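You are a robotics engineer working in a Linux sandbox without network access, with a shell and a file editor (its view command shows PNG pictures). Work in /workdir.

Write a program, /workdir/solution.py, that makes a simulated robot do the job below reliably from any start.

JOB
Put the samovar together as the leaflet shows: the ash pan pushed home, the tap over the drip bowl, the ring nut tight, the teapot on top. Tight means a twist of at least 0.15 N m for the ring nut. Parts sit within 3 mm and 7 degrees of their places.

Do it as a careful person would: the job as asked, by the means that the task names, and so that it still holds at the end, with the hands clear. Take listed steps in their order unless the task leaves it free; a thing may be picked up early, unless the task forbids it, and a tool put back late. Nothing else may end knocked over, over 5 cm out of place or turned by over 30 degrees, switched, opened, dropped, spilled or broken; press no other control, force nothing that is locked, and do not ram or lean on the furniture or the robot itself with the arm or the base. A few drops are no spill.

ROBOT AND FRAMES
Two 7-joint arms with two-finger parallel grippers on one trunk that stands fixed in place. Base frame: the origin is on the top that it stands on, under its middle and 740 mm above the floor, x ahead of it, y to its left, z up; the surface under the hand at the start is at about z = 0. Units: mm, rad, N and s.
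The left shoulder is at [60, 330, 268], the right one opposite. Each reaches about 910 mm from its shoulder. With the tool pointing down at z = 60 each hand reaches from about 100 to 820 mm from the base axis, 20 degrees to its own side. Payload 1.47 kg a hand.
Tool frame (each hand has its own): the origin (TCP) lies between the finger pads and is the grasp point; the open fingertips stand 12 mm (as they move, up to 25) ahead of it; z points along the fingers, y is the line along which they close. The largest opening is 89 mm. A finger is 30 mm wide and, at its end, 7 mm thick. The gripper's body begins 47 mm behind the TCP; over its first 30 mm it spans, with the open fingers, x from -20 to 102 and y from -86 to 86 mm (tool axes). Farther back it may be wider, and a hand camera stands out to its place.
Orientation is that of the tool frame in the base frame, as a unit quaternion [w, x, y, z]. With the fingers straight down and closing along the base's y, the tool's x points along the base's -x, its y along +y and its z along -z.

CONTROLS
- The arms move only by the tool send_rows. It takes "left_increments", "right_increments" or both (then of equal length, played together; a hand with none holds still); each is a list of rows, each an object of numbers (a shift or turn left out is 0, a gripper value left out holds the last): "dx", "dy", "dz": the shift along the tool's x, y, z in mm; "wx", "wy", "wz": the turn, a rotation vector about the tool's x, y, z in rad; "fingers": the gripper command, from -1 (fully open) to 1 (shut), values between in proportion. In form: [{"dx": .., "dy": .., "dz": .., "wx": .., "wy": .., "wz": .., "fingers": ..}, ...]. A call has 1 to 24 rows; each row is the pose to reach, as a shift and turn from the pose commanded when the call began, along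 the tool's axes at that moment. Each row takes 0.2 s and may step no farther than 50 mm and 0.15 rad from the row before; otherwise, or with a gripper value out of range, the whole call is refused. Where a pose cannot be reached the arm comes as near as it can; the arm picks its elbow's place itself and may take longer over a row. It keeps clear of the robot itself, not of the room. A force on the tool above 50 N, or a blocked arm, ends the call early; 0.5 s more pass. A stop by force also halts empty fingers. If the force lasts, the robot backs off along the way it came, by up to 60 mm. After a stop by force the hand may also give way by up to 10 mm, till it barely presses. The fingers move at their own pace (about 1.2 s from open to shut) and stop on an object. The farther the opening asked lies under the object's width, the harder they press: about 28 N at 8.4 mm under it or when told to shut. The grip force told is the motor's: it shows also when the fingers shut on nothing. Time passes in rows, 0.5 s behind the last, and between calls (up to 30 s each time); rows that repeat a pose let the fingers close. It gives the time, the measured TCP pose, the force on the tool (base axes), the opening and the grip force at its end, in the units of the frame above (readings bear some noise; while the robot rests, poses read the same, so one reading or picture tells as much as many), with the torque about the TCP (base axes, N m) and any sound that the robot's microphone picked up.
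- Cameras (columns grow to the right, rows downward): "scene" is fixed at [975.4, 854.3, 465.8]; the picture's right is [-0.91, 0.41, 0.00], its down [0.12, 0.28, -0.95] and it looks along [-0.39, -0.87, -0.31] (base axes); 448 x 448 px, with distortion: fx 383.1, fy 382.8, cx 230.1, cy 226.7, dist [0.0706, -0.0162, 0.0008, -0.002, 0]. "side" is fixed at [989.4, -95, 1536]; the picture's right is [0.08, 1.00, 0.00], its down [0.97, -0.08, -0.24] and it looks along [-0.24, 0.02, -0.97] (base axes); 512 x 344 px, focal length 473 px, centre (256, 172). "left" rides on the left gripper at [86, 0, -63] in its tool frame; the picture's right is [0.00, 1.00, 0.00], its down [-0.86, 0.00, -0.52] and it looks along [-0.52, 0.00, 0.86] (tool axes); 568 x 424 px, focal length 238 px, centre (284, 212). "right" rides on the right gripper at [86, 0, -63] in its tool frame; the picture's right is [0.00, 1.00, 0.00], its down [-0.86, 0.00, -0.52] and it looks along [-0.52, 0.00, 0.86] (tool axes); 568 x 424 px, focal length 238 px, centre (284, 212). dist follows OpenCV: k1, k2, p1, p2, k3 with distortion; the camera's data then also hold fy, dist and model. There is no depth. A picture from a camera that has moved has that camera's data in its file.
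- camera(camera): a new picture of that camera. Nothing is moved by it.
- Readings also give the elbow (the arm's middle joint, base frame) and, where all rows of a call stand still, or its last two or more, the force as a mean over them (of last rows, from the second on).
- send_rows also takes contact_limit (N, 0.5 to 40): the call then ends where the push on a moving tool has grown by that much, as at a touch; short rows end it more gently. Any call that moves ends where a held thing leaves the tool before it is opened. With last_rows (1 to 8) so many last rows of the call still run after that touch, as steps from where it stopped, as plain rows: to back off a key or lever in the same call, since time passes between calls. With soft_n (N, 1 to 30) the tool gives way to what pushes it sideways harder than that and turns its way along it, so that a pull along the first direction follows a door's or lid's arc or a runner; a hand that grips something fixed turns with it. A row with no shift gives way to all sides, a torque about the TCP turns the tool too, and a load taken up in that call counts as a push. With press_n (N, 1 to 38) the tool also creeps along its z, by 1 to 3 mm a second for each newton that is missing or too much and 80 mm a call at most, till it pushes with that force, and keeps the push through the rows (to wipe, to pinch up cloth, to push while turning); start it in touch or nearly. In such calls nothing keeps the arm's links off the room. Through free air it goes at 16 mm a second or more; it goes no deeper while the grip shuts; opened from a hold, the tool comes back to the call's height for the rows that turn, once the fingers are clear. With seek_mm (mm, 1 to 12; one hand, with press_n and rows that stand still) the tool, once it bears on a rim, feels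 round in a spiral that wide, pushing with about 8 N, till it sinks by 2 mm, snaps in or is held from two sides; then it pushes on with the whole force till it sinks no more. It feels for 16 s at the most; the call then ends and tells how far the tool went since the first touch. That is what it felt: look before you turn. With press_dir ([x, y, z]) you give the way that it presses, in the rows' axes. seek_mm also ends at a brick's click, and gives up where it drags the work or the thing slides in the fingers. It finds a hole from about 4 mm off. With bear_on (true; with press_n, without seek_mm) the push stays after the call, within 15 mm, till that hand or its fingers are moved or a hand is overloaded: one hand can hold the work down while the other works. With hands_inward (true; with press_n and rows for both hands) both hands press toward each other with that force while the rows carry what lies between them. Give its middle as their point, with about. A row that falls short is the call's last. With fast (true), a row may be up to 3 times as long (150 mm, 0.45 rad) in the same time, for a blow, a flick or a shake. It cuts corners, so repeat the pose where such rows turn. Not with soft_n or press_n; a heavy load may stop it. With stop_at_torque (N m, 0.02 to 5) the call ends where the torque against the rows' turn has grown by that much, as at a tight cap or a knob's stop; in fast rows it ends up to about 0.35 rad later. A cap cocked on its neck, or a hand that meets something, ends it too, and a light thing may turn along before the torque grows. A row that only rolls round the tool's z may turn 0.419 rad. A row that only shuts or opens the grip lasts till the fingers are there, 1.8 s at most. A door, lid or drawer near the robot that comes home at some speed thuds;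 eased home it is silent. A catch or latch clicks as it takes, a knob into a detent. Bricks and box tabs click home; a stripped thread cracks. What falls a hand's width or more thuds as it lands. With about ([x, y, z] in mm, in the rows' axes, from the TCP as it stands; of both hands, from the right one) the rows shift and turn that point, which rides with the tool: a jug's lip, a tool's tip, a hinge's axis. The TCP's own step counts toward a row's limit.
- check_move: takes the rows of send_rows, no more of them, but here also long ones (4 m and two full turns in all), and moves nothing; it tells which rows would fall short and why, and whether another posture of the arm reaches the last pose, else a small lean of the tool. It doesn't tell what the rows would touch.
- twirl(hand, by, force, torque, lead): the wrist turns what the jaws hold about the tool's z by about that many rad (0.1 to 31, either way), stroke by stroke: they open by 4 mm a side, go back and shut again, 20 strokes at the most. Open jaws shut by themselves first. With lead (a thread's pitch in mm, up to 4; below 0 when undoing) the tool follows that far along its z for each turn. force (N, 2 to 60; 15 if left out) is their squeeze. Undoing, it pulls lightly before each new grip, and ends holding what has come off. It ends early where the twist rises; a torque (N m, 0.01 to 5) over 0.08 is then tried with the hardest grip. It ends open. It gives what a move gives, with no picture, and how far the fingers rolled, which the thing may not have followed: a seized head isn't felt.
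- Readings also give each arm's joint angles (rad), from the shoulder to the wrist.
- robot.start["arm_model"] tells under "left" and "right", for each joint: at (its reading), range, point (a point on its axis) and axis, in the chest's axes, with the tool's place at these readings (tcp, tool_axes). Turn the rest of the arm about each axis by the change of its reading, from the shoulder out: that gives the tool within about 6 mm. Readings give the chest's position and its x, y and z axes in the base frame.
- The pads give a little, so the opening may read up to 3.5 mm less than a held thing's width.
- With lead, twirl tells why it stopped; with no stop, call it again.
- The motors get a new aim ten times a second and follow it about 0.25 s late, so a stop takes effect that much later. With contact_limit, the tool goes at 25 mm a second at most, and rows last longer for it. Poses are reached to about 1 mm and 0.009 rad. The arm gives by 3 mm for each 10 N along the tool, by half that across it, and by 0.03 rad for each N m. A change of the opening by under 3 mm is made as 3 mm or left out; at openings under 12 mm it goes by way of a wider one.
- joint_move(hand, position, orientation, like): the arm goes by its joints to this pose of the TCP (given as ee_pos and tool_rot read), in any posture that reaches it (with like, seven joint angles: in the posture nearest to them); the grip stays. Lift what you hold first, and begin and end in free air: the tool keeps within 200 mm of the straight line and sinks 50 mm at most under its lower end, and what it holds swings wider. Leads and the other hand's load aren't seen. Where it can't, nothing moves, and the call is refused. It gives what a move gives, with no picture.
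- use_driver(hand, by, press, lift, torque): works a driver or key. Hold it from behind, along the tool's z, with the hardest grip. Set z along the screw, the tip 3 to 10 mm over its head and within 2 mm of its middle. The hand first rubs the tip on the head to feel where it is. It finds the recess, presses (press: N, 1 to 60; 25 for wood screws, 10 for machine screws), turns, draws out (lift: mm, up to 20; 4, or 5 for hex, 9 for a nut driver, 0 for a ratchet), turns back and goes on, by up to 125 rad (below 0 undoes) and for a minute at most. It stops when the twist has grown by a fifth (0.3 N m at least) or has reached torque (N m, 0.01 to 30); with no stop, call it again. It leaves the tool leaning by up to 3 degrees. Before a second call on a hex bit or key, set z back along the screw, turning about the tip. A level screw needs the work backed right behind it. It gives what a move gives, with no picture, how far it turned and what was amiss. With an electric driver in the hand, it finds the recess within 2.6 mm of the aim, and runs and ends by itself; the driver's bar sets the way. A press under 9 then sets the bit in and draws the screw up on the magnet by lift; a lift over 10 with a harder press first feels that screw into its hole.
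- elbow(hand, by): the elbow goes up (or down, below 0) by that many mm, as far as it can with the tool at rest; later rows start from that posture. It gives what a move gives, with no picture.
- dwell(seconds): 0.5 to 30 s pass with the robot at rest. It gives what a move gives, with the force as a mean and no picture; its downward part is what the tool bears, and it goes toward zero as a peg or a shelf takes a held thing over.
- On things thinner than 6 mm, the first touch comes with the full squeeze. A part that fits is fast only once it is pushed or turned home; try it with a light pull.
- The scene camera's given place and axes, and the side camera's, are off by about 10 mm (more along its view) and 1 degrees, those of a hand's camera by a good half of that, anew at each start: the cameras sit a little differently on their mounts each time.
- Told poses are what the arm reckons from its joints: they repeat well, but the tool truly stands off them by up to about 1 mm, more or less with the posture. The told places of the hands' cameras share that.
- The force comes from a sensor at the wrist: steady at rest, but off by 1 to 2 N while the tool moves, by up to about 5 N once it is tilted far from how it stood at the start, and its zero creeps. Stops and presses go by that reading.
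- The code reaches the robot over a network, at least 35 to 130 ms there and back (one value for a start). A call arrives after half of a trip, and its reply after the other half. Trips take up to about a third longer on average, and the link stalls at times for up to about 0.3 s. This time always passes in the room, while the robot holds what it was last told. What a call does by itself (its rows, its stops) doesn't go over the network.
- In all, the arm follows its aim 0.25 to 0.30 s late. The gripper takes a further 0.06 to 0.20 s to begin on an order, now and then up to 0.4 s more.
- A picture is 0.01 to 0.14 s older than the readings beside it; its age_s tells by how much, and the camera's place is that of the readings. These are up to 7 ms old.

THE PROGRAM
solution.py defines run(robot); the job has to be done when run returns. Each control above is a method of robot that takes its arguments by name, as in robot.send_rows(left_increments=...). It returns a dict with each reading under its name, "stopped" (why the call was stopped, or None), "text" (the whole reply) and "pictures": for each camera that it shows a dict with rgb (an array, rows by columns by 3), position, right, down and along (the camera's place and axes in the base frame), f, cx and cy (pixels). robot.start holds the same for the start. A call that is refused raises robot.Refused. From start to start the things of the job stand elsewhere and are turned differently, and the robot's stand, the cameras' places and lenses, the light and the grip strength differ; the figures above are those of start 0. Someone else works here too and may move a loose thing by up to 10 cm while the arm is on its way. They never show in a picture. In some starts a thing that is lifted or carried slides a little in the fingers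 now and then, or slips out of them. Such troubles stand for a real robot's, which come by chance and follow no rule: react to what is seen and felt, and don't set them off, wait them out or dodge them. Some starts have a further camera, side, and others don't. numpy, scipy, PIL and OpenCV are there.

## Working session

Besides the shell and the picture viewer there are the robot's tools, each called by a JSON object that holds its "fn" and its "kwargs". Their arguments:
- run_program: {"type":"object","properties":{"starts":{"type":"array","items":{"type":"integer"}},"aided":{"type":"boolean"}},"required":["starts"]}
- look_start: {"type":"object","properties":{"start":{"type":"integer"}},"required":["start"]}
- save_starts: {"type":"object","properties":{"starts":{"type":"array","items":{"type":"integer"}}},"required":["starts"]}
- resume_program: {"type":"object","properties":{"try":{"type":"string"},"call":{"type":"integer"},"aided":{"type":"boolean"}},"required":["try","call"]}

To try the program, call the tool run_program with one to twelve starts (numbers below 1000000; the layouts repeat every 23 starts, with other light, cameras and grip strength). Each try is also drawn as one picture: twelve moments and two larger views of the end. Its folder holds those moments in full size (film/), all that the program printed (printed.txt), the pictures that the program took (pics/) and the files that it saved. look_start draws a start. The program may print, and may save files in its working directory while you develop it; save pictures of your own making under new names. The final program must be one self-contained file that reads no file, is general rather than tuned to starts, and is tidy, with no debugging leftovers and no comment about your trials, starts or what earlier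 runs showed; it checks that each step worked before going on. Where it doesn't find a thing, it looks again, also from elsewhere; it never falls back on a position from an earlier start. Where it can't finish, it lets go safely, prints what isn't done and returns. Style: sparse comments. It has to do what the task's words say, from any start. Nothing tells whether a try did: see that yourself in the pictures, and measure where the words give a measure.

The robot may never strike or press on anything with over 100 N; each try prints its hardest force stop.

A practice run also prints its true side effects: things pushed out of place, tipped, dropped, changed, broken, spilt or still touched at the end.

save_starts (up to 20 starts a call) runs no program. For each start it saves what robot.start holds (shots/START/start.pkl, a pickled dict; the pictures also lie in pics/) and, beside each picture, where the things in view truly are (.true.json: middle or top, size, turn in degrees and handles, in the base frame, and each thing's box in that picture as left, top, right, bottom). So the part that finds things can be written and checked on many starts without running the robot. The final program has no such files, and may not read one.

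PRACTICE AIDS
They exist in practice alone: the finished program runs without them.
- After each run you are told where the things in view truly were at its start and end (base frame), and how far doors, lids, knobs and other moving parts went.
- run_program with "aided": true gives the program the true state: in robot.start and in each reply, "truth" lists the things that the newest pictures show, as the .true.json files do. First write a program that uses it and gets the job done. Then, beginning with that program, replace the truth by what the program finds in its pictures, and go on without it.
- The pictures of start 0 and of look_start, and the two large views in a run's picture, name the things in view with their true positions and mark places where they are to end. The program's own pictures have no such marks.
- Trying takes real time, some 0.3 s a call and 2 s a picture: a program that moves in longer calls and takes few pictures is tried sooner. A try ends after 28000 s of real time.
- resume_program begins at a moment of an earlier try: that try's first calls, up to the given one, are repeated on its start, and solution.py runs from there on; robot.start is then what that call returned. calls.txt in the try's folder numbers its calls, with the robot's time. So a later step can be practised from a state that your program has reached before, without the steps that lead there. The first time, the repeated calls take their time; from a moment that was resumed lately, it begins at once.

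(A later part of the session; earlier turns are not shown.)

```bash
cd /workdir; cat src/i_job.py
```

```text
# ---------------------------------------------------------------- the job

HELD = 1.2, 1.2, .4, .05, .05, .05
SLID = 2.5, 2.5, 2.5, .08, .08, .08
STANDING = 3, 3, .3, .002, .002, .01
SEATED = 3, 3, .4, .004, .004, .1
LEVEL_NUDGES = [(x, 0) for x in (0, 1.7, -1.7, 3.2, -3.2, .8, -.8)]
NUDGES = [(0, 0), (1.8, 0), (-1.2, 1.5), (-1, -1.7), (0, 0), (1.2, 2.5), (-3, 0), (1.5, -2.5)]
TRIES = 8
TIGHT = .2
TAP = 100, 0, 33


def apart(A, B):
    return norm(A[:3, 3] - B[:3, 3]), norm(turn_of(A[:3, :3] @ B[:3, :3].T))


def levelled(M, p):
    """The level motion that takes the point p across the table as M does."""
    spin = upright((0, 0, 0), yaw_of(M))
    return shifted(spin, (apply(M, p) - apply(spin, p)) * [1, 1, 0])


class Job(Station):
    """Taking, putting and checking the parts."""

    # taking

    def choose(self, part, place, entry):
        with self.as_if_parked():
            choice = self.plan.transfer(part, place, entry)
        if choice is None:
            raise Setback(f'no grip for the {part.name}')
        return choice

    def take(self, part, place, entry):
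        """Grasp the part with a grip that suits the place; returns the hand."""
        views = self.inspect(part, self.use(self.choose(part, place, entry)[0]))
        hand, T, grip = self.choose(part, place, entry)
        self.approach(hand, T)
        hand.grip(part.opening)
        view = hand.look()
        pose, match = self.settle(part, views + [view], part.pose)
        fresh = self.refit(part, [view], (1, 1, 1, .02, .02, .02), pose, blurs=FINE)[1]
        planned, T = T, pose @ inv(part.pose) @ T
        if min(match, fresh) < GOOD or np.any(np.greater(apart(T, planned), (4, .15))):
            raise Setback(f'the {part.name} has moved')
        part.pose = pose
        self.grasp(part, hand, T, grip)
        return hand

    def fetch(self, part, place, entry):
        hand = self.take(part, place, entry)
        for height, pace in (15, 5), (45, 12):
            hand.move(raised(hand.pose, height), pace)
            hand.check_grip()
        self.check_load(hand, hand.look())
        return hand

    def grasp(self, part, hand, T, grip):
        part.tried.append(T[:3, :3])
        if not (hand.move(backed(T, 35), contact_limit=8) and hand.move(T, 5, contact_limit=6)):
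            hand.move(backed(T, BACK))
            raise Setback(f'the fingers met something at the {part.name}')
        hand.grip(min(part.widths) - part.squeeze)
        misfit = abs(hand.width + 1.5 - np.array(part.widths))
        grip = upright((0, 0, 0), misfit.argmin() * np.pi / 2) @ grip
        if misfit.min() > 3.5:
            hand.grip(part.opening)
            hand.move(backed(T, BACK))
            raise Setback(f'the grip missed the {part.name}')
        hand.load, hand.hold, hand.held, hand.bumped = part, hand.width, inv(hand.pose) @ T @ inv(grip), False
        hand.held[1, 3] -= (hand.held @ grip)[1, 3]

    def check_load(self, hand, view):
        """Update how the load sits in the fingers."""
        hand.check_grip()
        part = hand.load
        expected = len(view.outline(part.shape, hand.load_pose())[0]) + 1

        def fitted(start, give=SLID):
            T, match = self.refit(part, [view], give, start, blurs=WIDE)
            return T, match * min(1.15 * len(view.outline(part.shape, T)[0]) / expected, 1)

        T, match = fitted(hand.load_pose(), HELD)
        for _ in range(2):
            slid = best_fit(map(fitted, hand.slides(T)))
            if slid[1] <= 1.135 * match:
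                break
            T, match = slid
        if match < .25:
            raise Setback(f'the {part.name} has shifted in the fingers')
        hand.held, part.pose, view.load = inv(hand.pose) @ T, T, [(part.shape, T)]

    # putting

    def carry(self, hand, place, entry):
        """Bring the load over the start of its way in; returns the pose it is to get."""
        twins, cost = self.plan.puts(hand, hand.load, place, entry, inv(hand.held)[None])
        T = twins @ inv(hand.held)
        q, _ = hand.arm.solve(shifted(T, standoff(entry, HOVER)), hand.arm.solve(T)[0])
        cost = cost[:, 0] + .3 * abs(q - hand.q).max(1)
        if not np.isfinite(cost.min()):
            raise Setback(f'the {hand.load.name} cannot be put with this grip')
        self.go(hand, q[cost.argmin()])
        return twins[cost.argmin()]

    def sight(self, part, views, focus):
        """The correction to the pose of the samovar, without the part, that these views give near `focus`."""
        group = [other for other in self.assembly() if other is not part]
        others = [other for other in self.plan.known(self.board, *group) if other is not part or part.placed]
        M, match = fit(bodies(group), views, bodies(others), STANDING, focus=focus)
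        if match < .15 and part.shape.radius < 75:
            raise self.base.missed('is not where it was')
        return M if match > GOOD else np.eye(4)

    def sight_in(self, hand, goal, entry, views):
        """The goal as the hand's camera sees it, with one more picture."""
        views.append(hand.look())
        self.check_load(hand, views[-1])
        focus = goal[:3, 3] + entry
        return levelled(self.sight(hand.load, views[-2:], focus), focus) @ goal

    def advance(self, hand, goal, way):
        """Move the load by feel toward the goal, slowly at first; returns how far short it stays."""
        part, level = hand.load, way[2] == 0
        beyond = 0 if part.drop else 3
        for reach, pace, limit in zip((12, np.inf), (1.4, 10), part.push):
            left = hand.load_pose()[:3, 3] - goal[:3, 3]
            step = min(left @ way + beyond, reach) * way + level * (reach > 12) * (left[2] - 1) * UP
            if not hand.bring(shifted(hand.load_pose(), -step), pace, contact_limit=limit, soft_n=1.5):
                break
            if left @ way + beyond <= reach:
                break
        return (hand.load_pose()[:3, 3] - goal[:3, 3]) @ way

    def feed(self, hand, goal, seen, entry, start, views):
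        """Put the load in from `start` on its way to the goal; where it sticks, try again beside that."""
        part, way = hand.load, unit(entry)
        for nudge in NUDGES if way[2] else LEVEL_NUDGES:
            hand.bring(shifted(seen, standoff(start, 3) + goal[:3, :2] @ nudge), 4, contact_limit=5)
            short = self.advance(hand, seen, way)
            if short < part.short:
                hand.let_go()
                return
            start = min(short + 3, norm(entry)) * way
            hand.bring(shifted(hand.load_pose(), (norm(start) + 5 - short) * way), 4, contact_limit=8)
            seen = self.sight_in(hand, goal, entry, views)
        if hand.bring(shifted(hand.load_pose(), entry - start), 10, contact_limit=10):
            hand.bring(shifted(seen, standoff(entry, HOVER)), 8, contact_limit=8)
            raise Setback(f'the {part.name} will not go in')
        hand.let_go()

    @contextmanager
    def placing(self, hand):
        """What leaves the fingers on its way in counts as placed until a look says otherwise."""
        part, part.placed = hand.load, False
        try:
            yield
        except Setback:
            if hand.load:
                raise
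        part.count_placed()

    def insert(self, hand):
        place, entry = hand.load.lead_in()
        seen = goal = self.carry(hand, place, entry)
        views = []
        with self.placing(hand):
            for gap in (HOVER, 8):
                hand.bring(shifted(seen, standoff(entry, gap)), 8, contact_limit=8)
                seen = self.sight_in(hand, goal, entry, views)
            self.feed(hand, goal, seen, entry, entry, views)

    def set_down(self, hand, spot):
        goal = self.carry(hand, raised(spot, 8), 0 * UP)
        with suppress(Setback):
            self.check_load(hand, hand.look())
        if hand.load and hand.bring(goal, 8, contact_limit=6):
            hand.bring(raised(goal, -13), 3, contact_limit=5)
        if hand.load:
            hand.let_go()

    def put_away(self, hand):
        """Get rid of the load: on a free spot if there is one, else on what lies below."""
        part, grip = hand.load, inv(hand.held)[None]
        spots = (T for T in islice(self.plan.free_spots(part, self.board, self.base.pose[:3, 3]), 80)
                 if np.isfinite(self.plan.puts(hand, part, raised(T, 8), 0 * UP, grip)[1]).any())
        for spot in islice(spots, 3):
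            with suppress(Setback):
                self.set_down(hand, spot)
            if not hand.load:
                return
        lowest = apply(hand.load_pose(), part.shape.skin)[:, 2].min()
        hand.move(raised(hand.pose, -lowest), 10, contact_limit=5)
        hand.let_go().lost = True

    # checking

    def shift_samovar(self, M):
        for part in self.assembly():
            part.pose = M @ part.pose

    def own_edges(self, part, views):
        """How clearly those edges of a placed part show that the parts below it don't account for."""
        below, found = bodies(other for other in self.assembly() if other is not part), [0]
        for view in views:
            p, tangent, _ = view.outline(part.shape, part.pose, below)
            behind = [view.outline(*body, below[:k] + below[k + 1:])[0] for k, body in enumerate(below)]
            own = cdist(view.project(p), view.project(np.concatenate(behind))).min(1, initial=np.inf) > 3.5
            found += list(view.edges(p[own], tangent[own], 1.3)[2]) if own.any() else []
        return np.mean(found)

    def measure(self, part, views):
        """Add to the views of a placed part; tells whether it sits as it should."""
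        views += self.views_of(part, self.hand_at_work(), views)
        focus = part.centre()
        M = self.sight(part, views, focus)
        self.shift_samovar(M)
        home, entry = part.seated(), part.home()[:3, :3] @ part.entry
        part.pose, match = self.refit(part, views, SEATED, home)
        starts = [home]
        if match < SURE:
            starts += [shifted(home, s * unit(entry)) for s in np.arange(12, norm(entry) + 9, 12)]
            starts += [shifted(home, entry) @ frame(R=turn(ring_points(.4, 0, a))) for a in np.arange(5) * 1.26]
        T, loose_match = best_fit(self.refit(part, views, FREE, start) for start in starts)
        if loose_match > match + .08 and T[2, 3] > home[2, 3] - 3.5:
            part.pose, match = T, loose_match
        present = match > GOOD and self.own_edges(part, views) > part.plain
        self.shift_samovar(levelled(M, focus) @ inv(M))
        if not present:
            raise part.missed('is not in its place')
        distance, angle = apart(part.pose, part.nearest_home())
        return distance < part.leeway and angle < rad(4.5)

    def sits_well(self, part):
        views = []
        return self.measure(part, views) or self.measure(part, views)

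    def adjust(self, part):
        """Take a part that sits badly and put it right."""
        part.suit_grips()
        hand, T, grip = self.choose(part, part.pose, 0 * UP)
        self.approach(hand, T)
        hand.grip(part.opening)
        goal, entry = raised(part.nearest_home(), part.drop), part.lead_in()[1]
        depth = max((part.pose[:3, 3] - goal[:3, 3]) @ unit(entry), 0)
        self.grasp(part, hand, T, grip)
        with self.placing(hand):
            hand.bring(raised(hand.load_pose(), 2), 2, contact_limit=12)
            self.feed(hand, goal, goal, entry, depth * unit(entry), [])

    def confirm(self, part):
        self.doubts.discard(part.name)
        for _ in range(2):
            if self.sits_well(part):
                return
            if norm(part.entry) < 60 and apart(part.pose, part.nearest_home())[1] > .3:
                part.placed = False
                raise Setback(f'the {part.name} sits askew')
            (self.tighten if part is self.nut else self.adjust)(part)
        if not self.sits_well(part):
            if apart(part.pose, part.nearest_home())[0] > 5:
                raise Setback(f'the {part.name} will not sit in its place')
            self.doubts.add(part.name)

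    def easiest(self, T, width, target):
        """The (hand, tool pose) that gets most easily to one of the poses with that opening, or None."""
        legs = [(backed(T, d), width, self.plan.known()) for d in APPROACH]
        with self.as_if_parked():
            cost = np.array([self.plan.rate(hand, legs, target)[0] for hand in self.hands])
        return (self.hands[cost.min(1).argmin()], T[cost.min(0).argmin()]) if np.isfinite(cost.min()) else None

    def centre_tap(self, tank):
        """Bring the tap right over the bowl by closing the fingers on it."""
        choice = self.easiest(tank.home() @ pinches(TAP, 12, 20, (0, 180), PITCHES[2:-2]), 44, tank)
        if choice and abs(apply(inv(tank.home()) @ tank.pose, TAP)[1]) > 1.5:
            hand, T = choice
            self.approach(hand, T)
            hand.grip(44)
            M = self.sight(tank, [hand.look()], apply(self.base.pose, TAP))
            if hand.move(levelled(M, T[:3, 3]) @ T, 8, contact_limit=5):
                hand.grip(17)
                hand.grip(44)
            hand.back_off()
            self.confirm(tank)

    def nut_grip(self):
        nut = self.nut
        return self.easiest(nut.home() @ pinches((0, 0, 11), 12, nut.width, range(0, 360, 30), [0]), nut.opening, nut)

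    def tighten(self, nut):
        choice = self.nut_grip()
        if choice is None:
            raise Setback('the ring nut is out of reach')
        hand, T = choice
        self.approach(hand, T)
        hand.grip(nut.width + 12)
        try:
            view = hand.look()
            nut.pose = raised(nut.home(), 6)
            M = self.sight(nut, [view], nut.centre())
            hand.move(M @ T, 8, contact_limit=6)
            hand.grip(nut.width - 4)
            if abs(hand.width - nut.width + 1) > 2.5:
                raise nut.missed('is not on the chimney')
            if not any(hand.twirl(TIGHT + .05) and hand.resists(nut.width, TIGHT) for _ in range(6)):
                raise Setback('the ring nut will not get tight')
        finally:
            hand.grip(nut.width + 12)
            hand.back_off()
        nut.pose = nut.home()

    # making way

    def buildable(self):
        """Whether each part in turn could be put on the base where it stands."""
        poses, passed = [part.pose for part in self.parts], True
        for part in self.parts:
            part.pose = None
        for part in self.parts:
            passed = passed and self.plan.can_put(part) and (part is not self.nut or self.nut_grip())
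            part.pose, part.placed = part.home(), True
        for part, pose in zip(self.parts, poses):
            part.pose, part.placed = pose, False
        return passed

    def hindrances(self, part):
        """Things whose moving would help the part to its place, each with the test that its new spot has to pass."""
        plan, loose = self.plan, [p for p in self.loose() if p is not part and p.pose is not None]
        bare, direct = len(self.assembly()) == 1, lambda: plan.transfer(part, *part.lead_in())
        if bare and not self.buildable():
            stuck = self.base
            yield stuck, lambda: plan.can_put(part) and self.buildable()
            yield stuck, self.buildable
        elif direct():
            return
        else:
            stuck = part
            yield part, direct
            for test in direct, lambda: plan.can_put(part) and plan.can_take(part):
                blockers = plan.blockers(test, loose)
                for stuck in blockers[::-1]:
                    yield stuck, partial(plan.without, [p for p in blockers if p is not stuck], test)
            if bare:
                yield self.base, lambda: direct() and self.buildable()
        for other in sorted(loose, key=stuck.distance):
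            if 0 < stuck.distance(other) < 220:
                yield other, lambda: min(other.distance(stuck), other.distance(self.base)) > 220
        raise Setback(f'the {part.name} is out of reach')

    def spot_for(self, part, wanted):
        """A free spot that the part can be brought to and where the test `wanted` passes, or None."""
        takes, pose = [self.plan.takes(hand, part) for hand in self.hands], part.pose
        for spot in islice(self.plan.free_spots(part, self.board, self.base.pose[:3, 3]), 80):
            if self.plan.transfer(part, spot, 0 * UP, takes):
                part.pose = spot
                suits, part.pose = wanted(), pose
                if suits:
                    return spot
        return None

    def set_aside(self, part, spot):
        if part.heavy:
            hand = self.take(part, spot, 0 * UP)
            hand.bring(spot, 4, contact_limit=25)
            hand.let_go()
        else:
            hand = self.fetch(part, spot, 0 * UP)
            self.set_down(hand, spot)
        part.tried = []
        self.inspect(part, hand)

    def make_way(self, part):
        """Move what keeps the part from going straight to its place."""
        for _ in range(6):
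            try:
                with self.as_if_parked():
                    moves = ((thing, self.spot_for(thing, wanted)) for thing, wanted in self.hindrances(part))
                    move = next((move for move in moves if move[1] is not None), None)
            except Setback:
                self.inspect(part, self.hand_near(part.centre()))
                raise
            if move is None:
                return
            self.set_aside(*move)

    # the steps

    def locate(self, part, due=False):
        """Find a lost part: near where it was, on the samovar if it is due there, or anywhere."""
        self.search(part)
        if part.lost and due:
            part.pose = part.home()
            part.count_placed()
            with suppress(Setback):
                self.measure(part, [])
        if part.lost:
            part.pose = None
            self.survey()
        if part.lost:
            raise Setback(f'the {part.name} was not found')

    def recover(self, wanted):
        """Empty the hands and find what has been lost."""
        for hand in self.hands:
            if hand.load:
                self.put_away(hand)
        if self.base.lost:
            placed = self.assembly()[1:]
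            for part in placed:
                part.pose = None
            self.locate(self.base)
            for part in placed:
                part.pose = part.home()
        for part in self.loose():
            if part.lost and (part is wanted or part.pose is not None):
                self.locate(part, part is wanted)

    def mount(self, part):
        self.recover(part)
        for other in self.loose():
            other.suit_grips()
        if not part.placed:
            self.make_way(part)
            self.insert(self.fetch(part, *part.lead_in()))
        if part is self.nut:
            self.tighten(part)
        self.confirm(part)
        if part is self.tank:
            self.centre_tap(part)
        for hand in self.hands:
            hand.blocked.clear()

    def finish(self):
        for hand in self.hands:
            if hand.load:
                self.put_away(hand)
        for hand in self.hands:
            with suppress(Setback):
                self.park(hand)


def persist(step, *args):
    for _ in range(TRIES - 1):
        with suppress(Setback):
            return step(*args)
    return step(*args)


def run(robot):
    job = Job(robot)
    # what lies open is looked at once more at the end, as the later steps shake it
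    steps = job.parts + [part for part in job.parts if part.exposed]
    try:
        persist(job.survey)
        while steps:
            persist(job.mount, steps[0])
            steps.pop(0)
    except Setback as setback:
        left = [part.name for part in job.parts if part is steps[0] or not part.placed]
        print(f'Stopped: {setback}. Not done: {", ".join(left)}.')
    job.finish()
    for name in job.doubts:
        print(f'In doubt: the {name} sits a little off its place.')
```

```bash
cd /workdir; cat src/f_plan.py src/c_parts.py
```

```text
# ---------------------------------------------------------------- planning

ROOMY = 35.
BACK = 70
APPROACH = 0, 15, 32, 50, BACK
HOVER = 22


def carried(T, balls):
    return np.einsum('nab,kb->nka', T[:, :3, :3], balls[:, :3]) + T[:, None, :3, 3]


def backed(T, distance):
    return shifted(T, -distance * T[..., :3, 2])


def raised(T, height):
    return shifted(T, height * UP)


def standoff(entry, gap):
    """The offset that stands off the start of a way in by that gap."""
    return entry + gap * (UP + unit(entry * [1, 1, 0]))


def strain(q):
    """How near postures come to stretched, singular or limited ones."""
    return (6 * (1 - q[..., 3]).clip(0) + .25 * abs(q[..., 4]) + 5 * (.4 - abs(q[..., 5])).clip(0)
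            + .05 * abs(q[..., 6]) + 4 * (abs(q[..., 6]) - 2.45).clip(0))


def clearance(p, r, thing):
    """How far each set of balls keeps from the thing."""
    local, far = apply(inv(thing.pose), p), ROOMY + thing.margin
    near, gap = within(local, thing.shape.bounds, r + far), np.full(p.shape[:2], far)
    if near.any():
        radii = np.broadcast_to(r, near.shape)[near]
        gap[near] = thing.shape.distance(local[near], radii + far) - radii
    return gap.min(1)


def shortest_path(cost):
    """The nodes from 0 to 1; none if there is no way."""
    length, previous = dijkstra(cost, indices=1, return_predecessors=True)
    path = [0] if np.isfinite(length[0]) else []
    while path and path[-1] != 1:
        path.append(previous[path[-1]])
    return path


class Planner:
    """Chooses grips, viewpoints and paths that keep clear of everything whose pose is known."""

    def __init__(self, hands, things):
        self.hands, self.things, self.ignored = hands, things, []

    def known(self, *but):
        return [t for t in self.things if t.pose is not None and t not in (*but, *self.ignored)]

    def room(self, hand, q, width, things, target=None, load=None):
        """For each posture its spare room to the other arm, the table, postures found blocked and each thing."""
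        T, grip, links = hand.arm.pose(q), gripper_balls(width), hand.arm.balls(q)
        p, r = np.concatenate([links, carried(T, grip)], 1), np.r_[hand.arm.radii, grip[:, 3]]
        other = self.hands[hand is self.hands[0]]
        p2 = np.r_[other.arm.balls(other.q)[0], apply(other.pose, [(20, 0, -70), (0, 0, -20)])]
        gaps = [(norm(p[:, r > 15, None] - p2, axis=3) - r[r > 15, None] - np.r_[other.arm.radii, 95, 65])
                .min((1, 2)) - 20, (p[..., 2] - r - np.where(r > 15, 24, 0)).min(1)]
        gaps += [norm(links - stuck, axis=2).max(1) - 25 for stuck in hand.blocked]
        if load:
            p, r = np.concatenate([p, carried(T @ hand.held, load.balls)], 1), np.r_[r, load.balls[:, 3]]
        gaps += [clearance(p, r, t) - (-1 if t is target else 1 if t.placed else t.margin) for t in things]
        return np.array(gaps).T.clip(None, ROOMY)

    def rate(self, hand, legs, target=None):
        """Costs of alternative ways through legs of (poses, width, things); also the postures at the first leg."""
        first, ok = hand.arm.solve(legs[0][0])
        live = np.flatnonzero(ok)
        q, worst = first[live], np.zeros(len(live))
        for T, width, things in legs:
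            if len(live):
                step, ok = hand.arm.solve(T[live], q)
                gaps = self.room(hand, step, width, things, target)
                ok &= (abs(step - q).max(1) < 1.2) & (gaps.min(1) > 0)
                worst = np.maximum(worst, strain(step) + (6 / (gaps.clip(0) + 3) - 6 / (ROOMY + 3)).sum(1))
                live, q, worst = live[ok], step[ok], worst[ok]
        cost = np.full(len(first), np.inf)
        cost[live] = worst
        return cost, first

    def rate_takes(self, hand, part, T):
        legs = [(backed(T, d), part.opening, self.known()) for d in APPROACH]
        return self.rate(hand, legs + [(raised(T, z), part.width, self.known(part)) for z in (25, 60)], part)[0]

    def rate_puts(self, hand, part, T, entry):
        things = self.known(part)
        legs = [(backed(T, d), part.width + 10, things) for d in (0, 20, 45, BACK)]
        legs += [(shifted(T, t * entry), part.width, things) for t in np.arange(1, 0, -25 / (norm(entry) + 1))[::-1]]
        return self.rate(hand, legs + [(shifted(T, standoff(entry, HOVER)), part.width, things)])[0]

    def takes(self, hand, part):
        """Tool poses (turn, grip) that take the part where it lies, and their costs."""
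        turned = np.concatenate([part.twins(part.pose @ upright((0, 0, 0), a), part.spins) for a in part.play])
        T = turned[:, None] @ part.grips
        cost = self.rate_takes(hand, part, T.reshape(-1, 4, 4)).reshape(T.shape[:2])
        for R in part.tried:
            cost += .7 * ((T[..., :3, :3] * R).sum((2, 3)) > 2.8)
        return T, cost + part.awkwardness() + 8 * abs(part.play).repeat(part.spins)[:, None]

    def puts(self, hand, part, place, entry, grips):
        """The part's poses at `place` (twin), and the costs (twin, grip) of putting it there."""
        twins = part.twins(place, part.spins)
        T = twins[:, None] @ grips
        cost = self.rate_puts(hand, part, T.reshape(-1, 4, 4), entry).reshape(T.shape[:2])
        swept = np.concatenate([carried(shifted(twins, d), part.balls) for d in (0, entry, standoff(entry, HOVER))], 1)
        for thing in self.known(part) if entry.any() else ():
            if thing.on and not thing.placed:
                cost[clearance(swept, 2, thing) < 1] = np.inf
        return twins, cost

    def drags(self, hand, part, place, grips):
        """For each grip the cost of dragging the part straight to `place`."""
        way, things = np.array([between(part.pose, place, t) for t in np.linspace(0, 1, 13)]), self.known(part)
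        if min(clearance(carried(raised(way, 10), part.balls), 2, thing).min() for thing in things) < 6:
            return np.inf
        return self.rate(hand, [(T @ grips, part.width, things) for T in way])[0]

    def can_take(self, part):
        return any(np.isfinite(self.takes(hand, part)[1]).any() for hand in self.hands)

    def can_put(self, part):
        return any(np.isfinite(self.puts(hand, part, *part.lead_in(), part.grips)[1]).any() for hand in self.hands)

    def transfer(self, part, place, entry, takes=None):
        """The best (hand, tool pose, grip) that takes the part so that it can be put at `place`, or None."""
        best, least = None, np.inf
        for hand, (T, cost) in zip(self.hands, takes or [self.takes(hand, part) for hand in self.hands]):
            usable = np.isfinite(cost).any(0)
            if usable.any():
                cost = cost[:, usable] + self.puts(hand, part, place, entry, part.grips[usable])[1].min(0)
                if part.heavy and np.isfinite(cost.min()):
                    cost += self.drags(hand, part, place, part.grips[usable])
                if cost.min() < least:
                    i, j = np.unravel_index(cost.argmin(), cost.shape)
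                    best, least = (hand, T[:, usable][i, j], part.grips[usable][j]), cost.min()
        return best

    def without(self, things, test):
        self.ignored = things
        passed, self.ignored = test(), []
        return passed

    def blockers(self, test, suspects):
        """The fewest and smallest suspects that have to go for the test to pass; none if that isn't enough."""
        if not self.without(suspects, test):
            return []
        for part in sorted(suspects, key=lambda part: -part.shape.radius):
            rest = [p for p in suspects if p is not part]
            if self.without(rest, test):
                suspects = rest
        return suspects

    def free_spots(self, part, board, shunned):
        """Level poses on the board where the part would stand free, the likeliest first."""
        cell, corner = 4, board.shape.bounds[0, :2] - 120
        size = (-2 * corner / cell).astype(int)

        def cells(p):
            return tuple(np.moveaxis(((p[..., :2] - corner) / cell).astype(int).clip(0, size - 1), -1, 0))

        back, free = inv(board.pose), np.ones(size, np.uint8)
        for thing in self.known(part, board):
            cv2.fillConvexPoly(free, cv2.convexHull(np.int32(cells(apply(back @ thing.pose, thing.shape.skin))).T
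                                                    [:, ::-1].copy()), 0)
        space = cell * cv2.distanceTransform(free, cv2.DIST_L2, 5)
        (x, y, top), yaws = board.shape.bounds[1] - 3, np.arange(0, 360, 30 if part.turns < ROUND else 360)
        T = np.array([upright((a, b, top), rad(yaw)) for a in np.arange(-x, x, 20) for b in np.arange(-y, y, 20)
                      for yaw in yaws])
        foot = carried(T, part.balls[part.balls[:, 2] < 5])
        T = T[(abs(foot[..., :2]) < [x - 8, y - 8]).all((1, 2))]
        gap = space[cells(carried(T, part.balls))].min(1)
        T, gap = board.pose @ T[gap > 12], gap[gap > 12]
        p = T[:, :2, 3]
        cost = (150 / gap.clip(0, 50) + (200 - norm(p - shunned[:2], axis=1)).clip(0) / 25
                + (norm(p, axis=1) - 620).clip(0) / 40 + norm(p - part.pose[:2, 3], axis=1) / 200)
        while len(T):
            spot = T[cost.argmin()]
            yield spot
            unlike = (norm(T[:, :2, 3] - spot[:2, 3], axis=1) > 50) | (T[:, :2, 0] @ spot[:2, 0] < .8)
            T, cost = T[unlike], cost[unlike]

    def viewpoint(self, hand, target, distance, part=None, besides=()):
        """The cheapest (cost, posture) for a picture of the target from a direction unlike `besides`."""
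        R = np.array([hand_axes(rad(h), rad(p)) for h in range(0, 360, 30) for p in (-12, 3, 18, 45, 60, 72)])
        sight = R @ unit(MOUNT[:3, :3] @ [0, -.15, 1])
        eye = target - distance * sight
        T = np.array([frame(e - r @ MOUNT[:3, 3], r) for e, r in zip(eye, R)])
        q, ok = hand.arm.solve(T)
        cost = strain(q) + .4 * abs(q - hand.q).max(1) + 6 * (sight[:, 2] + .85).clip(0)
        for other in besides:
            cost += 30 * (sight @ unit(target - other) - .78).clip(0)
        for thing in self.known(part):
            back = inv(thing.pose)
            for k in np.flatnonzero(ok):
                spots = target + 20 * ring_points(1, 0, np.arange(5) * 1.26) - 25 * sight[k]
                cost[k] += 5 * thing.shape.hides(apply(back, spots), apply(back, eye[k])).mean()
        ok[ok] = self.room(hand, q[ok], hand.width, self.known()).min(1) > 16
        cost[~ok] = np.inf
        return cost.min(), q[cost.argmin()]

    def route(self, hand, goal):
        """Postures that lead to the goal by straight moves of the joints, or None."""
        things, (start, end) = self.known(hand.load), hand.arm.pose([hand.q, goal])
        stops, seeds = [], []
        for T, q in (start, hand.q), (end, goal):
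            inward = unit((hand.arm.shoulder - T[:3, 3]) * [1, 1, 0])
            ways = [lift * UP + pull * inward for lift, pull in product((70, 150, 250, 360), (0, 90, 200))]
            ways += [lift * UP - back * T[:3, 2] for lift, back in product((0, 100), (60, 130))]
            ways += list(ring_points(65, 25, np.arange(6) * np.pi / 3))
            stops += [shifted(T, way) for way in ways]
            seeds += [q] * len(ways)
        long_way = -2 * np.pi * np.sign(yaw_of(end @ inv(start)))
        for t, height, swing in product((.17, .33, .5, .67, .83), (300, 440), (0, long_way)):
            T = between(start, end, t)
            inward = unit((hand.arm.shoulder - T[:3, 3]) * [1, 1, 0])
            stops.append(frame([*(T[:3, 3] + 70 * inward)[:2], height], about_z(t * swing) @ T[:3, :3]))
            seeds.append(hand.q + t * (goal - hand.q))
        q, ok = hand.arm.solve(stops, np.array(seeds))
        nodes = np.r_[[hand.q, goal, hand.rest], q[ok & (np.array(stops)[:, 2, 3] < 700)]]
        spare = self.room(hand, nodes, hand.width, things, load=hand.load).min(1)
        for gap, lean in (ROOMY - 1, .4), (15, .4), (7, 1):
            cost = 1 + abs(nodes[:, None] - nodes).max(2) + .1 * norm(nodes[:, None] - nodes, axis=2)
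            blocked = np.r_[False, False, spare[2:] < gap]
            cost[blocked], cost[:, blocked] = np.inf, np.inf
            while path := shortest_path(cost):
                for a, b in zip(path, path[1:]):
                    if not self.passable(hand, nodes[a], nodes[b], spare[[a, b]], things, gap, lean):
                        cost[a, b] = cost[b, a] = np.inf
                        break
                else:
                    return nodes[path[1:]]
        return None

    def passable(self, hand, a, b, spare, things, gap, lean):
        t = np.linspace(0, 1, int(25 * abs(b - a).sum() ** .7) + 6)[:, None]
        q = a + t * (b - a)
        T = hand.arm.pose(q)
        p = T[:, :3, 3]
        stray = norm(p - p[0] - t * (p[-1] - p[0]), axis=1).max()
        if stray > 170 or p[:, 2].min() < min(p[[0, -1], 2]) - 35 or p[:, 0].min() < min(230, *p[[0, -1], 0]) - 1:
            return False
        if hand.load:
            tilt = np.arccos((T @ hand.held)[:, 2, 2].clip(-1, 1))
            if tilt.max() > max(tilt[[0, -1]]) + lean:
                return False
        need = np.min([gap + 0 * t[:, 0], spare[0] - 1 + .25 * norm(p - p[0], axis=1),
                       spare[1] - 1 + .25 * norm(p - p[-1], axis=1)], 0)
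        return bool((self.room(hand, q, hand.width, things, load=hand.load).min(1) >= need).all())


# ---------------------------------------------------------------- gripper

WIDEST = 88.7
MOUNT = frame([86.35, 0, -63.2], about_y(-.5437) @ about_z(np.pi / 2))


def linkage(width):
    sin = (width / 2 - 8.94) / 55
    return sin, np.sqrt(1 - sin ** 2)


def fingertip(width):
    return 55 * linkage(width)[1] - 30


def gripper_balls(width):
    """The gripper as balls (x, y, z, radius) in the tool frame."""
    (sin, cos), tip = linkage(width), fingertip(width)
    side = [(x, width / 2 + 4, tip - z, 4) for x in (-12, -4, 4, 12) for z in (4, 11, 18)]
    side += [(x, width / 2 + 6.5, tip - z, 6.5) for x in (-10, 0, 10) for z in (26, 36)]
    side += [(x, y + along * sin + out * cos, z + along * cos - out * sin, 9) for x in (-7, 7)
             for y, z, along, out in ((20, -76, 55, 0), (20, -76, 35, 0), (35, -91, 55, 0), (35, -91, 47, 16),
                                      (35, -91, 28, 14))]
    side += [(0, 10, -67, 21), (0, 31, -67, 21), (0, 22, -95, 31), (0, 16, -125, 37)]
    camera = [(86, 0, -63, 19), (72, 0, -77, 9), (60, 0, -89, 9), (48, 0, -102, 9)]
    return np.r_[side, np.multiply(side, [1, -1, 1, 1]), camera]


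def gripper_corners(width):
    """Corner points of the blocks that stand in the hand camera's picture."""
    tip = fingertip(width)
    blocks = [((-15, 18), (0, 8), (-30, 0)), ((-15, 18), (0, 14), (-45, -18)), ((-15, 12), (0, 30), (-70, -42))]
    corners = [np.array(list(product(*block))) + [0, width / 2, tip] for block in blocks]
    body = np.array(list(product((-22, 22), (-55, 55), (-60, -45))), float)
    return corners + [c * [1, -1, 1] for c in corners] + [body]


def pinches(point, depth, width, headings, pitches):
    """Tool poses that take a band of that depth, with the fingers reaching down to `point`."""
    pad = np.array(list(product(np.linspace(-16, 16, 33), [0], fingertip(width) - np.arange(36))))
    poses = []
    for heading, pitch in product(rad(headings), rad(pitches)):
        R = hand_axes(heading, pitch)
        p = pad @ R.T
        low = p[:, 2].min()
        poses.append(frame(np.subtract(point, [*p[p[:, 2] < low + depth, :2].mean(0), low]), R))
    return poses


# ---------------------------------------------------------------- parts

ROUND = 24
FALLEN = .9
SIDEWAYS = frame(R=[[0, 0, 1], [1, 0, 0], [0, 1, 0]])
PITCHES = (-60, -45, -30, -15, 0, 15, 30, 45, 60)


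class Setback(Exception):
    """A step didn't work out."""


class Part:
    """A thing on the table. A loose part belongs `at` a point of the part it goes `on`, coming from `entry`."""

    def __init__(self, name, shape, turns=ROUND, on=None, at=(0, 0, 0), entry=(0, 0, 0), grips=(), width=0, lying=None,
                 gape=22, squeeze=16, margin=4, drop=0, play=(0,), push=(5, 6), short=2.5, leeway=2.8, plain=.5,
                 sight=None, heavy=False, exposed=False):
        self.name, self.shape, self.turns, self.heavy, self.exposed = name, shape, turns, heavy, exposed
        self.on, self.at, self.entry = on, np.array(at, float), np.array(entry, float)
        self.holds = ([width], grips, turns, play), lying or ([width], grips, turns, play)
        self.gape, self.squeeze, self.margin, self.drop = gape, squeeze, margin, drop
        self.push, self.short, self.leeway, self.plain = push, short, leeway, plain
        self.sight = shape.centre if sight is None else sight
        self.pose, self.placed, self.lost, self.tried = None, False, False, []
        cells = np.unique((shape.skin // (4 + shape.radius / 10)).astype(int), axis=0, return_index=True)[1]
        self.balls = np.c_[shape.skin[cells], np.full(len(cells), 2)]
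        self.suit_grips()

    def suit_grips(self):
        """Choose the hold for it standing or lying: its widths by quarter turns, grips, turns allowed and play."""
        self.widths, grips, self.spins, play = self.holds[self.pose is not None and bool(tilt_of(self.pose) > FALLEN)]
        self.width, self.grips, self.play = self.widths[0], np.reshape(grips, (-1, 4, 4)), rad(play)
        self.opening = min(self.width + self.gape, WIDEST)

    def awkwardness(self):
        cost = 2.5 * np.arctan2(self.grips[:, 2, 0], -self.grips[:, 2, 2]) ** 2
        # a loop handle wants the whole pad, and the camera a view of the pot
        return 5 * cost + 1.2 * (self.grips[:, 1, 0] > 0) if self.name == 'teapot' else cost

    def twins(self, T, count):
        return np.array([T @ upright((0, 0, 0), 2 * np.pi * k / count) for k in range(count)])

    def centre(self):
        return apply(self.pose, self.shape.centre)

    def distance(self, other):
        return norm((self.centre() - other.centre())[:2])

    def home(self):
        guide = self.on
        while guide.turns > 1:
            guide = guide.on
        return upright(apply(self.on.pose, self.at), yaw_of(guide.pose))

    def seated(self):
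        """Its place, turned as it is now."""
        return upright(self.home()[:3, 3], yaw_of(self.pose))

    def nearest_home(self):
        """Its place, turned as little from its present pose as its symmetry allows."""
        if self.turns == ROUND:
            return self.seated()
        return max(self.twins(self.home(), self.turns), key=lambda T: T[:3, 0] @ self.pose[:3, 0])

    def count_placed(self):
        self.pose, self.placed, self.lost = self.seated(), True, False

    def missed(self, how):
        self.placed, self.lost = False, True
        return Setback(f'the {self.name} {how}')

    def lead_in(self):
        """Where the hand lets go of it, and the way from there back to where it is free."""
        home = self.home()
        return raised(home, self.drop), home[:3, :3] @ self.entry - self.drop * UP


def bodies(parts):
    return [(part.shape, part.pose) for part in parts]


def make_base():
    half = [(-54.5, 58), (-51, 66.5), (-42.5, 70), (56, 70), (132, 41), (140, 29.5)]
    grips = [upright((0, 0, 0), a) @ G for a in np.arange(4) * np.pi / 2 for x in (24, 32)
             for G in pinches((x, 0, 26), 18, 78, [0], (-30, -45, -60))]
    return Part('samovar base', Shape(
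        brass=[Prism(half + [(x, -y) for x, y in half[::-1]], 0, 7.5), box(-39, 39, -39, 39, 40.5, 44),
               box(31.5, 35.5, -36, 36, 7.5, 40.5), box(-35.5, -31.5, -36, 36, 7.5, 40.5),
               box(-31.5, 31.5, -36, -33, 7.5, 40.5, False), tube(0, 27, 44, 75, drawn=False),
               tube(0, 35.5, 75, 80), tube(22, 24.5, 7.5, 9.5, x=103.3)],
        copper=[Lathe([(16.5, 80), (19.75, 80), (19.75, 253.7), (16.5, 256.5)])]),
        turns=1, margin=1, sight=(30, 0, 90), heavy=True, width=78, grips=grips)


def make_tank(base):
    bar = [(0, -28.5), (6, -28.5), (8.2, -12), (8.2, 12), (6, 28.5), (0, 28.5)]
    wall = [(22.5, 0), (36, 0), (55, 25), (64, 50), (64, 118), (59.5, 118), (59.5, 50), (52, 26), (37, 9), (22.5, 9)]
    tap = [(0, 9.5), (4.2, 9.5), (5.4, 19.5), (10, 23.7), (10, 47), (7.5, 47), (7.5, 24), (0, 24)]
    stays = [rod((19 * x, 59 * y, 92), (24 * x, 98 * y, 96.5), 3) for x, y in product((-1, 1), repeat=2)]
    grips = [upright((0, 0, 0), a) @ G for a in np.arange(24) * np.pi / 12
             for G in pinches((61.7, 0, 88), 30, 4.5, (90, -90), (30, 45, 60))]
    return Part('samovar tank', Shape(
        steel=[Lathe(wall)], brass=[Lathe(tap, frame([100, 0, 0])), rod((58, 0, 33.5), (91, 0, 33.5), 4.8), *stays],
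        dark=[Lathe(bar, frame([0, y, 96.5]) @ SIDEWAYS) for y in (-98, 98)]),
        turns=1, on=base, at=(0, 0, 88), entry=(0, 0, 168), grips=grips, width=9.5, gape=16, push=(9, 12), short=10,
        leeway=3.5)


def make_key(tank):
    head = [(4.5, 27), (11.8, 39.5), (11.8, 42.5), (2.8, 52)]
    edgewise = [frame(R=about_y(-np.pi / 2)) @ G for low in (-4, -2)
                for G in pinches((41, 0, low), 7, 23.6, (0, 180), PITCHES[1:-1])]
    return Part('tap key', Shape(
        brass=[Lathe([(0, 0), (5, 0), (5.5, 24), (7.5, 24), (7.5, 27), (0, 27)])],
        dark=[Prism(head + [(-y, z) for y, z in head[::-1]], -3, 3, SIDEWAYS)]),
        turns=2, on=tank, at=(100.3, 0, 23), entry=(0, 0, 24), drop=3.5, push=(3, 3.5), short=5, exposed=True,
        play=(0, -15, 15, -30, 30, -45, 45), width=6, grips=pinches((0, 0, 39), 11, 6, [90], PITCHES),
        plain=.35, lying=([23.6, 6], edgewise, ROUND, [0]))


def make_teapot(crown):
    body = [(0, 0), (30.8, 0), (30.8, 2), (39.3, 14), (46.5, 31), (43, 46), (34.5, 57), (27.3, 64), (27.3, 66),
            (24, 66), (23.5, 62), (38, 48), (43, 31), (38, 17), (26, 5.5), (0, 5.5)]
    loop = [(0, 40, 50.5), (0, 65, 52), (0, 72, 38), (0, 65, 27), (0, 42, 22)]
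    grips = [G for pitch in PITCHES
             for G in pinches((0, 66 + (pitch / 22) ** 2, 22 - abs(pitch) / 5.5), 30, 9, (90, -90), [pitch])]
    return Part('teapot', Shape(china=[
        Lathe(body), rod((0, -42, 25), (0, -60, 40), 7, 5.5), rod((0, -60, 40), (0, -72, 61.5), 5.5, 4),
        *(rod(a, b, 4.5) for a, b in zip(loop, loop[1:]))]),
        turns=1, on=crown, at=(0, 0, 32.5), entry=(0, 0, 7.5), width=9, gape=20, drop=1, short=4, leeway=2,
        grips=grips)


def make_parts():
    """The base and the loose parts in the leaflet's order."""
    base = make_base()
    pan = Part('ash pan', Shape(
        black=[box(-28, 28, -32.5, 33, 0, 24)], brass=[box(-33.5, 33.5, 33, 36, 0, 33.5), box(-5, 5, 36, 58, 3, 6)],
        dark=[Lathe([(0, 7), (7.3, 7), (7.3, 27.5), (5, 30), (0, 30)], frame([0, 58.5, 0]))]),
        turns=1, on=base, at=(0, 3.3, 7.5), entry=(0, 65.5, 0), width=14.5, gape=20, push=(2.5, 6), exposed=True,
        grips=pinches((0, 66, 10), 18, 14.5, (90, -90), (-22, -15, -9, -4, 4, 9, 15, 30))
        + pinches((0, 58.5, 10), 18, 14.5, np.r_[45:136:15, -135:-44:15], PITCHES))
    bowl = Part('drip bowl', Shape(copper=[Lathe(
        [(0, 0), (20.5, 0), (20.5, 4.5), (27, 14), (28.9, 32), (25.9, 32), (25.4, 14), (17.3, 4), (0, 4)])]),
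        on=base, at=(103.7, 0, 7.5), entry=(0, 0, 3), width=57, exposed=True,
        grips=pinches((0, 0, 16), 16, 57, [0], PITCHES))
    ring = Part('sealing ring', Shape(rubber=[tube(21.3, 30, 0, 8)]), on=base, at=(0, 0, 80), entry=(0, 0, 176),
                width=60, squeeze=6, drop=135, short=10, grips=pinches((0, 0, 1), 7, 60, [0], PITCHES))
    tank = make_tank(base)
    key = make_key(tank)
    knob = [(0, 10), (7.2, 10), (7.2, 28), (5.5, 29.5), (0, 29.5)]
    lid = Part('tank lid', Shape(
        brass=[Lathe([(57, 0), (59, 0), (59, 5.5), (65, 5.5), (65, 8), (34, 18), (30, 22), (21.5, 22), (21.5, 17),
                      (57, 5)])], dark=[Lathe(knob, frame([0, y, 0])) for y in (-52, 52)]),
        turns=2, on=tank, at=(0, 0, 112.5), entry=(0, 0, 50), width=14.4, gape=14, short=4,
        grips=pinches((0, 52, 19), 10, 14.4, (0, 180), PITCHES))
    nut = Part('ring nut', Shape(copper=[tube(20.8, 27.8, 0, 18)]), on=base, at=(0, 0, 222), entry=(0, 0, 34),
               width=55.5, short=16, grips=pinches((0, 0, 5), 13, 55.5, [0], PITCHES))
    crown = Part('crown', Shape(brass=[Lathe(
        [(22.2, 0), (24.8, 0), (24.8, 21), (37, 32.5), (37.8, 40), (35, 40), (33.3, 32.5), (24.3, 32.5), (22.2, 24)])]),
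        on=base, at=(0, 0, 240), entry=(0, 0, 16), width=75.5, short=6,
        grips=pinches((0, 0, 24), 16, 75.5, [0], PITCHES))
    teapot = make_teapot(crown)
    infuser = Part('infuser', Shape(steel=[Lathe(
        [(0, 0), (19.5, 0), (22, 36), (27, 36), (27, 46), (22.5, 46), (18.8, 1.5), (0, 1.5)])]),
        on=teapot, at=(0, 0, 30.5), entry=(0, 0, 36), width=54, short=6, plain=.38,
        grips=pinches((0, 0, 37), 9, 54, [0], PITCHES))
    cap = Part('teapot lid', Shape(
        china=[Lathe([(0, 0), (20, 0), (20, 7), (26.8, 7), (26.8, 10), (18, 17), (5, 23), (0, 23)])],
        brass=[Lathe([(0, 23), (3, 23), (3, 25), (7, 30), (7, 37), (1.5, 43), (0, 43)])]),
        on=infuser, at=(0, 0, 39.5), entry=(0, 0, 7), width=14, short=4.5, plain=.25,
        grips=pinches((0, 0, 25), 12, 14, [0], PITCHES))
    return base, [pan, bowl, ring, tank, key, lid, nut, crown, teapot, infuser, cap]


def make_fixtures():
    board = Part('board', Shape(25, wood=[box(-165, 165, -430, 430, 0, 12)]), turns=2, margin=0)
    edgewise = upright((0, 0, 0), -np.pi / 2) @ SIDEWAYS
    leaflet = Part('leaflet', Shape(25, china=[Prism([(-96, 0), (96, 0), (-55, 265)], -210, 210, edgewise)]),
                   turns=1, margin=12)
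    stand = Part('key stand', Shape(wood=[tube(5.5, 12, 0, 16)]), at=(108, -222, 12))
    return board, leaflet, stand
```

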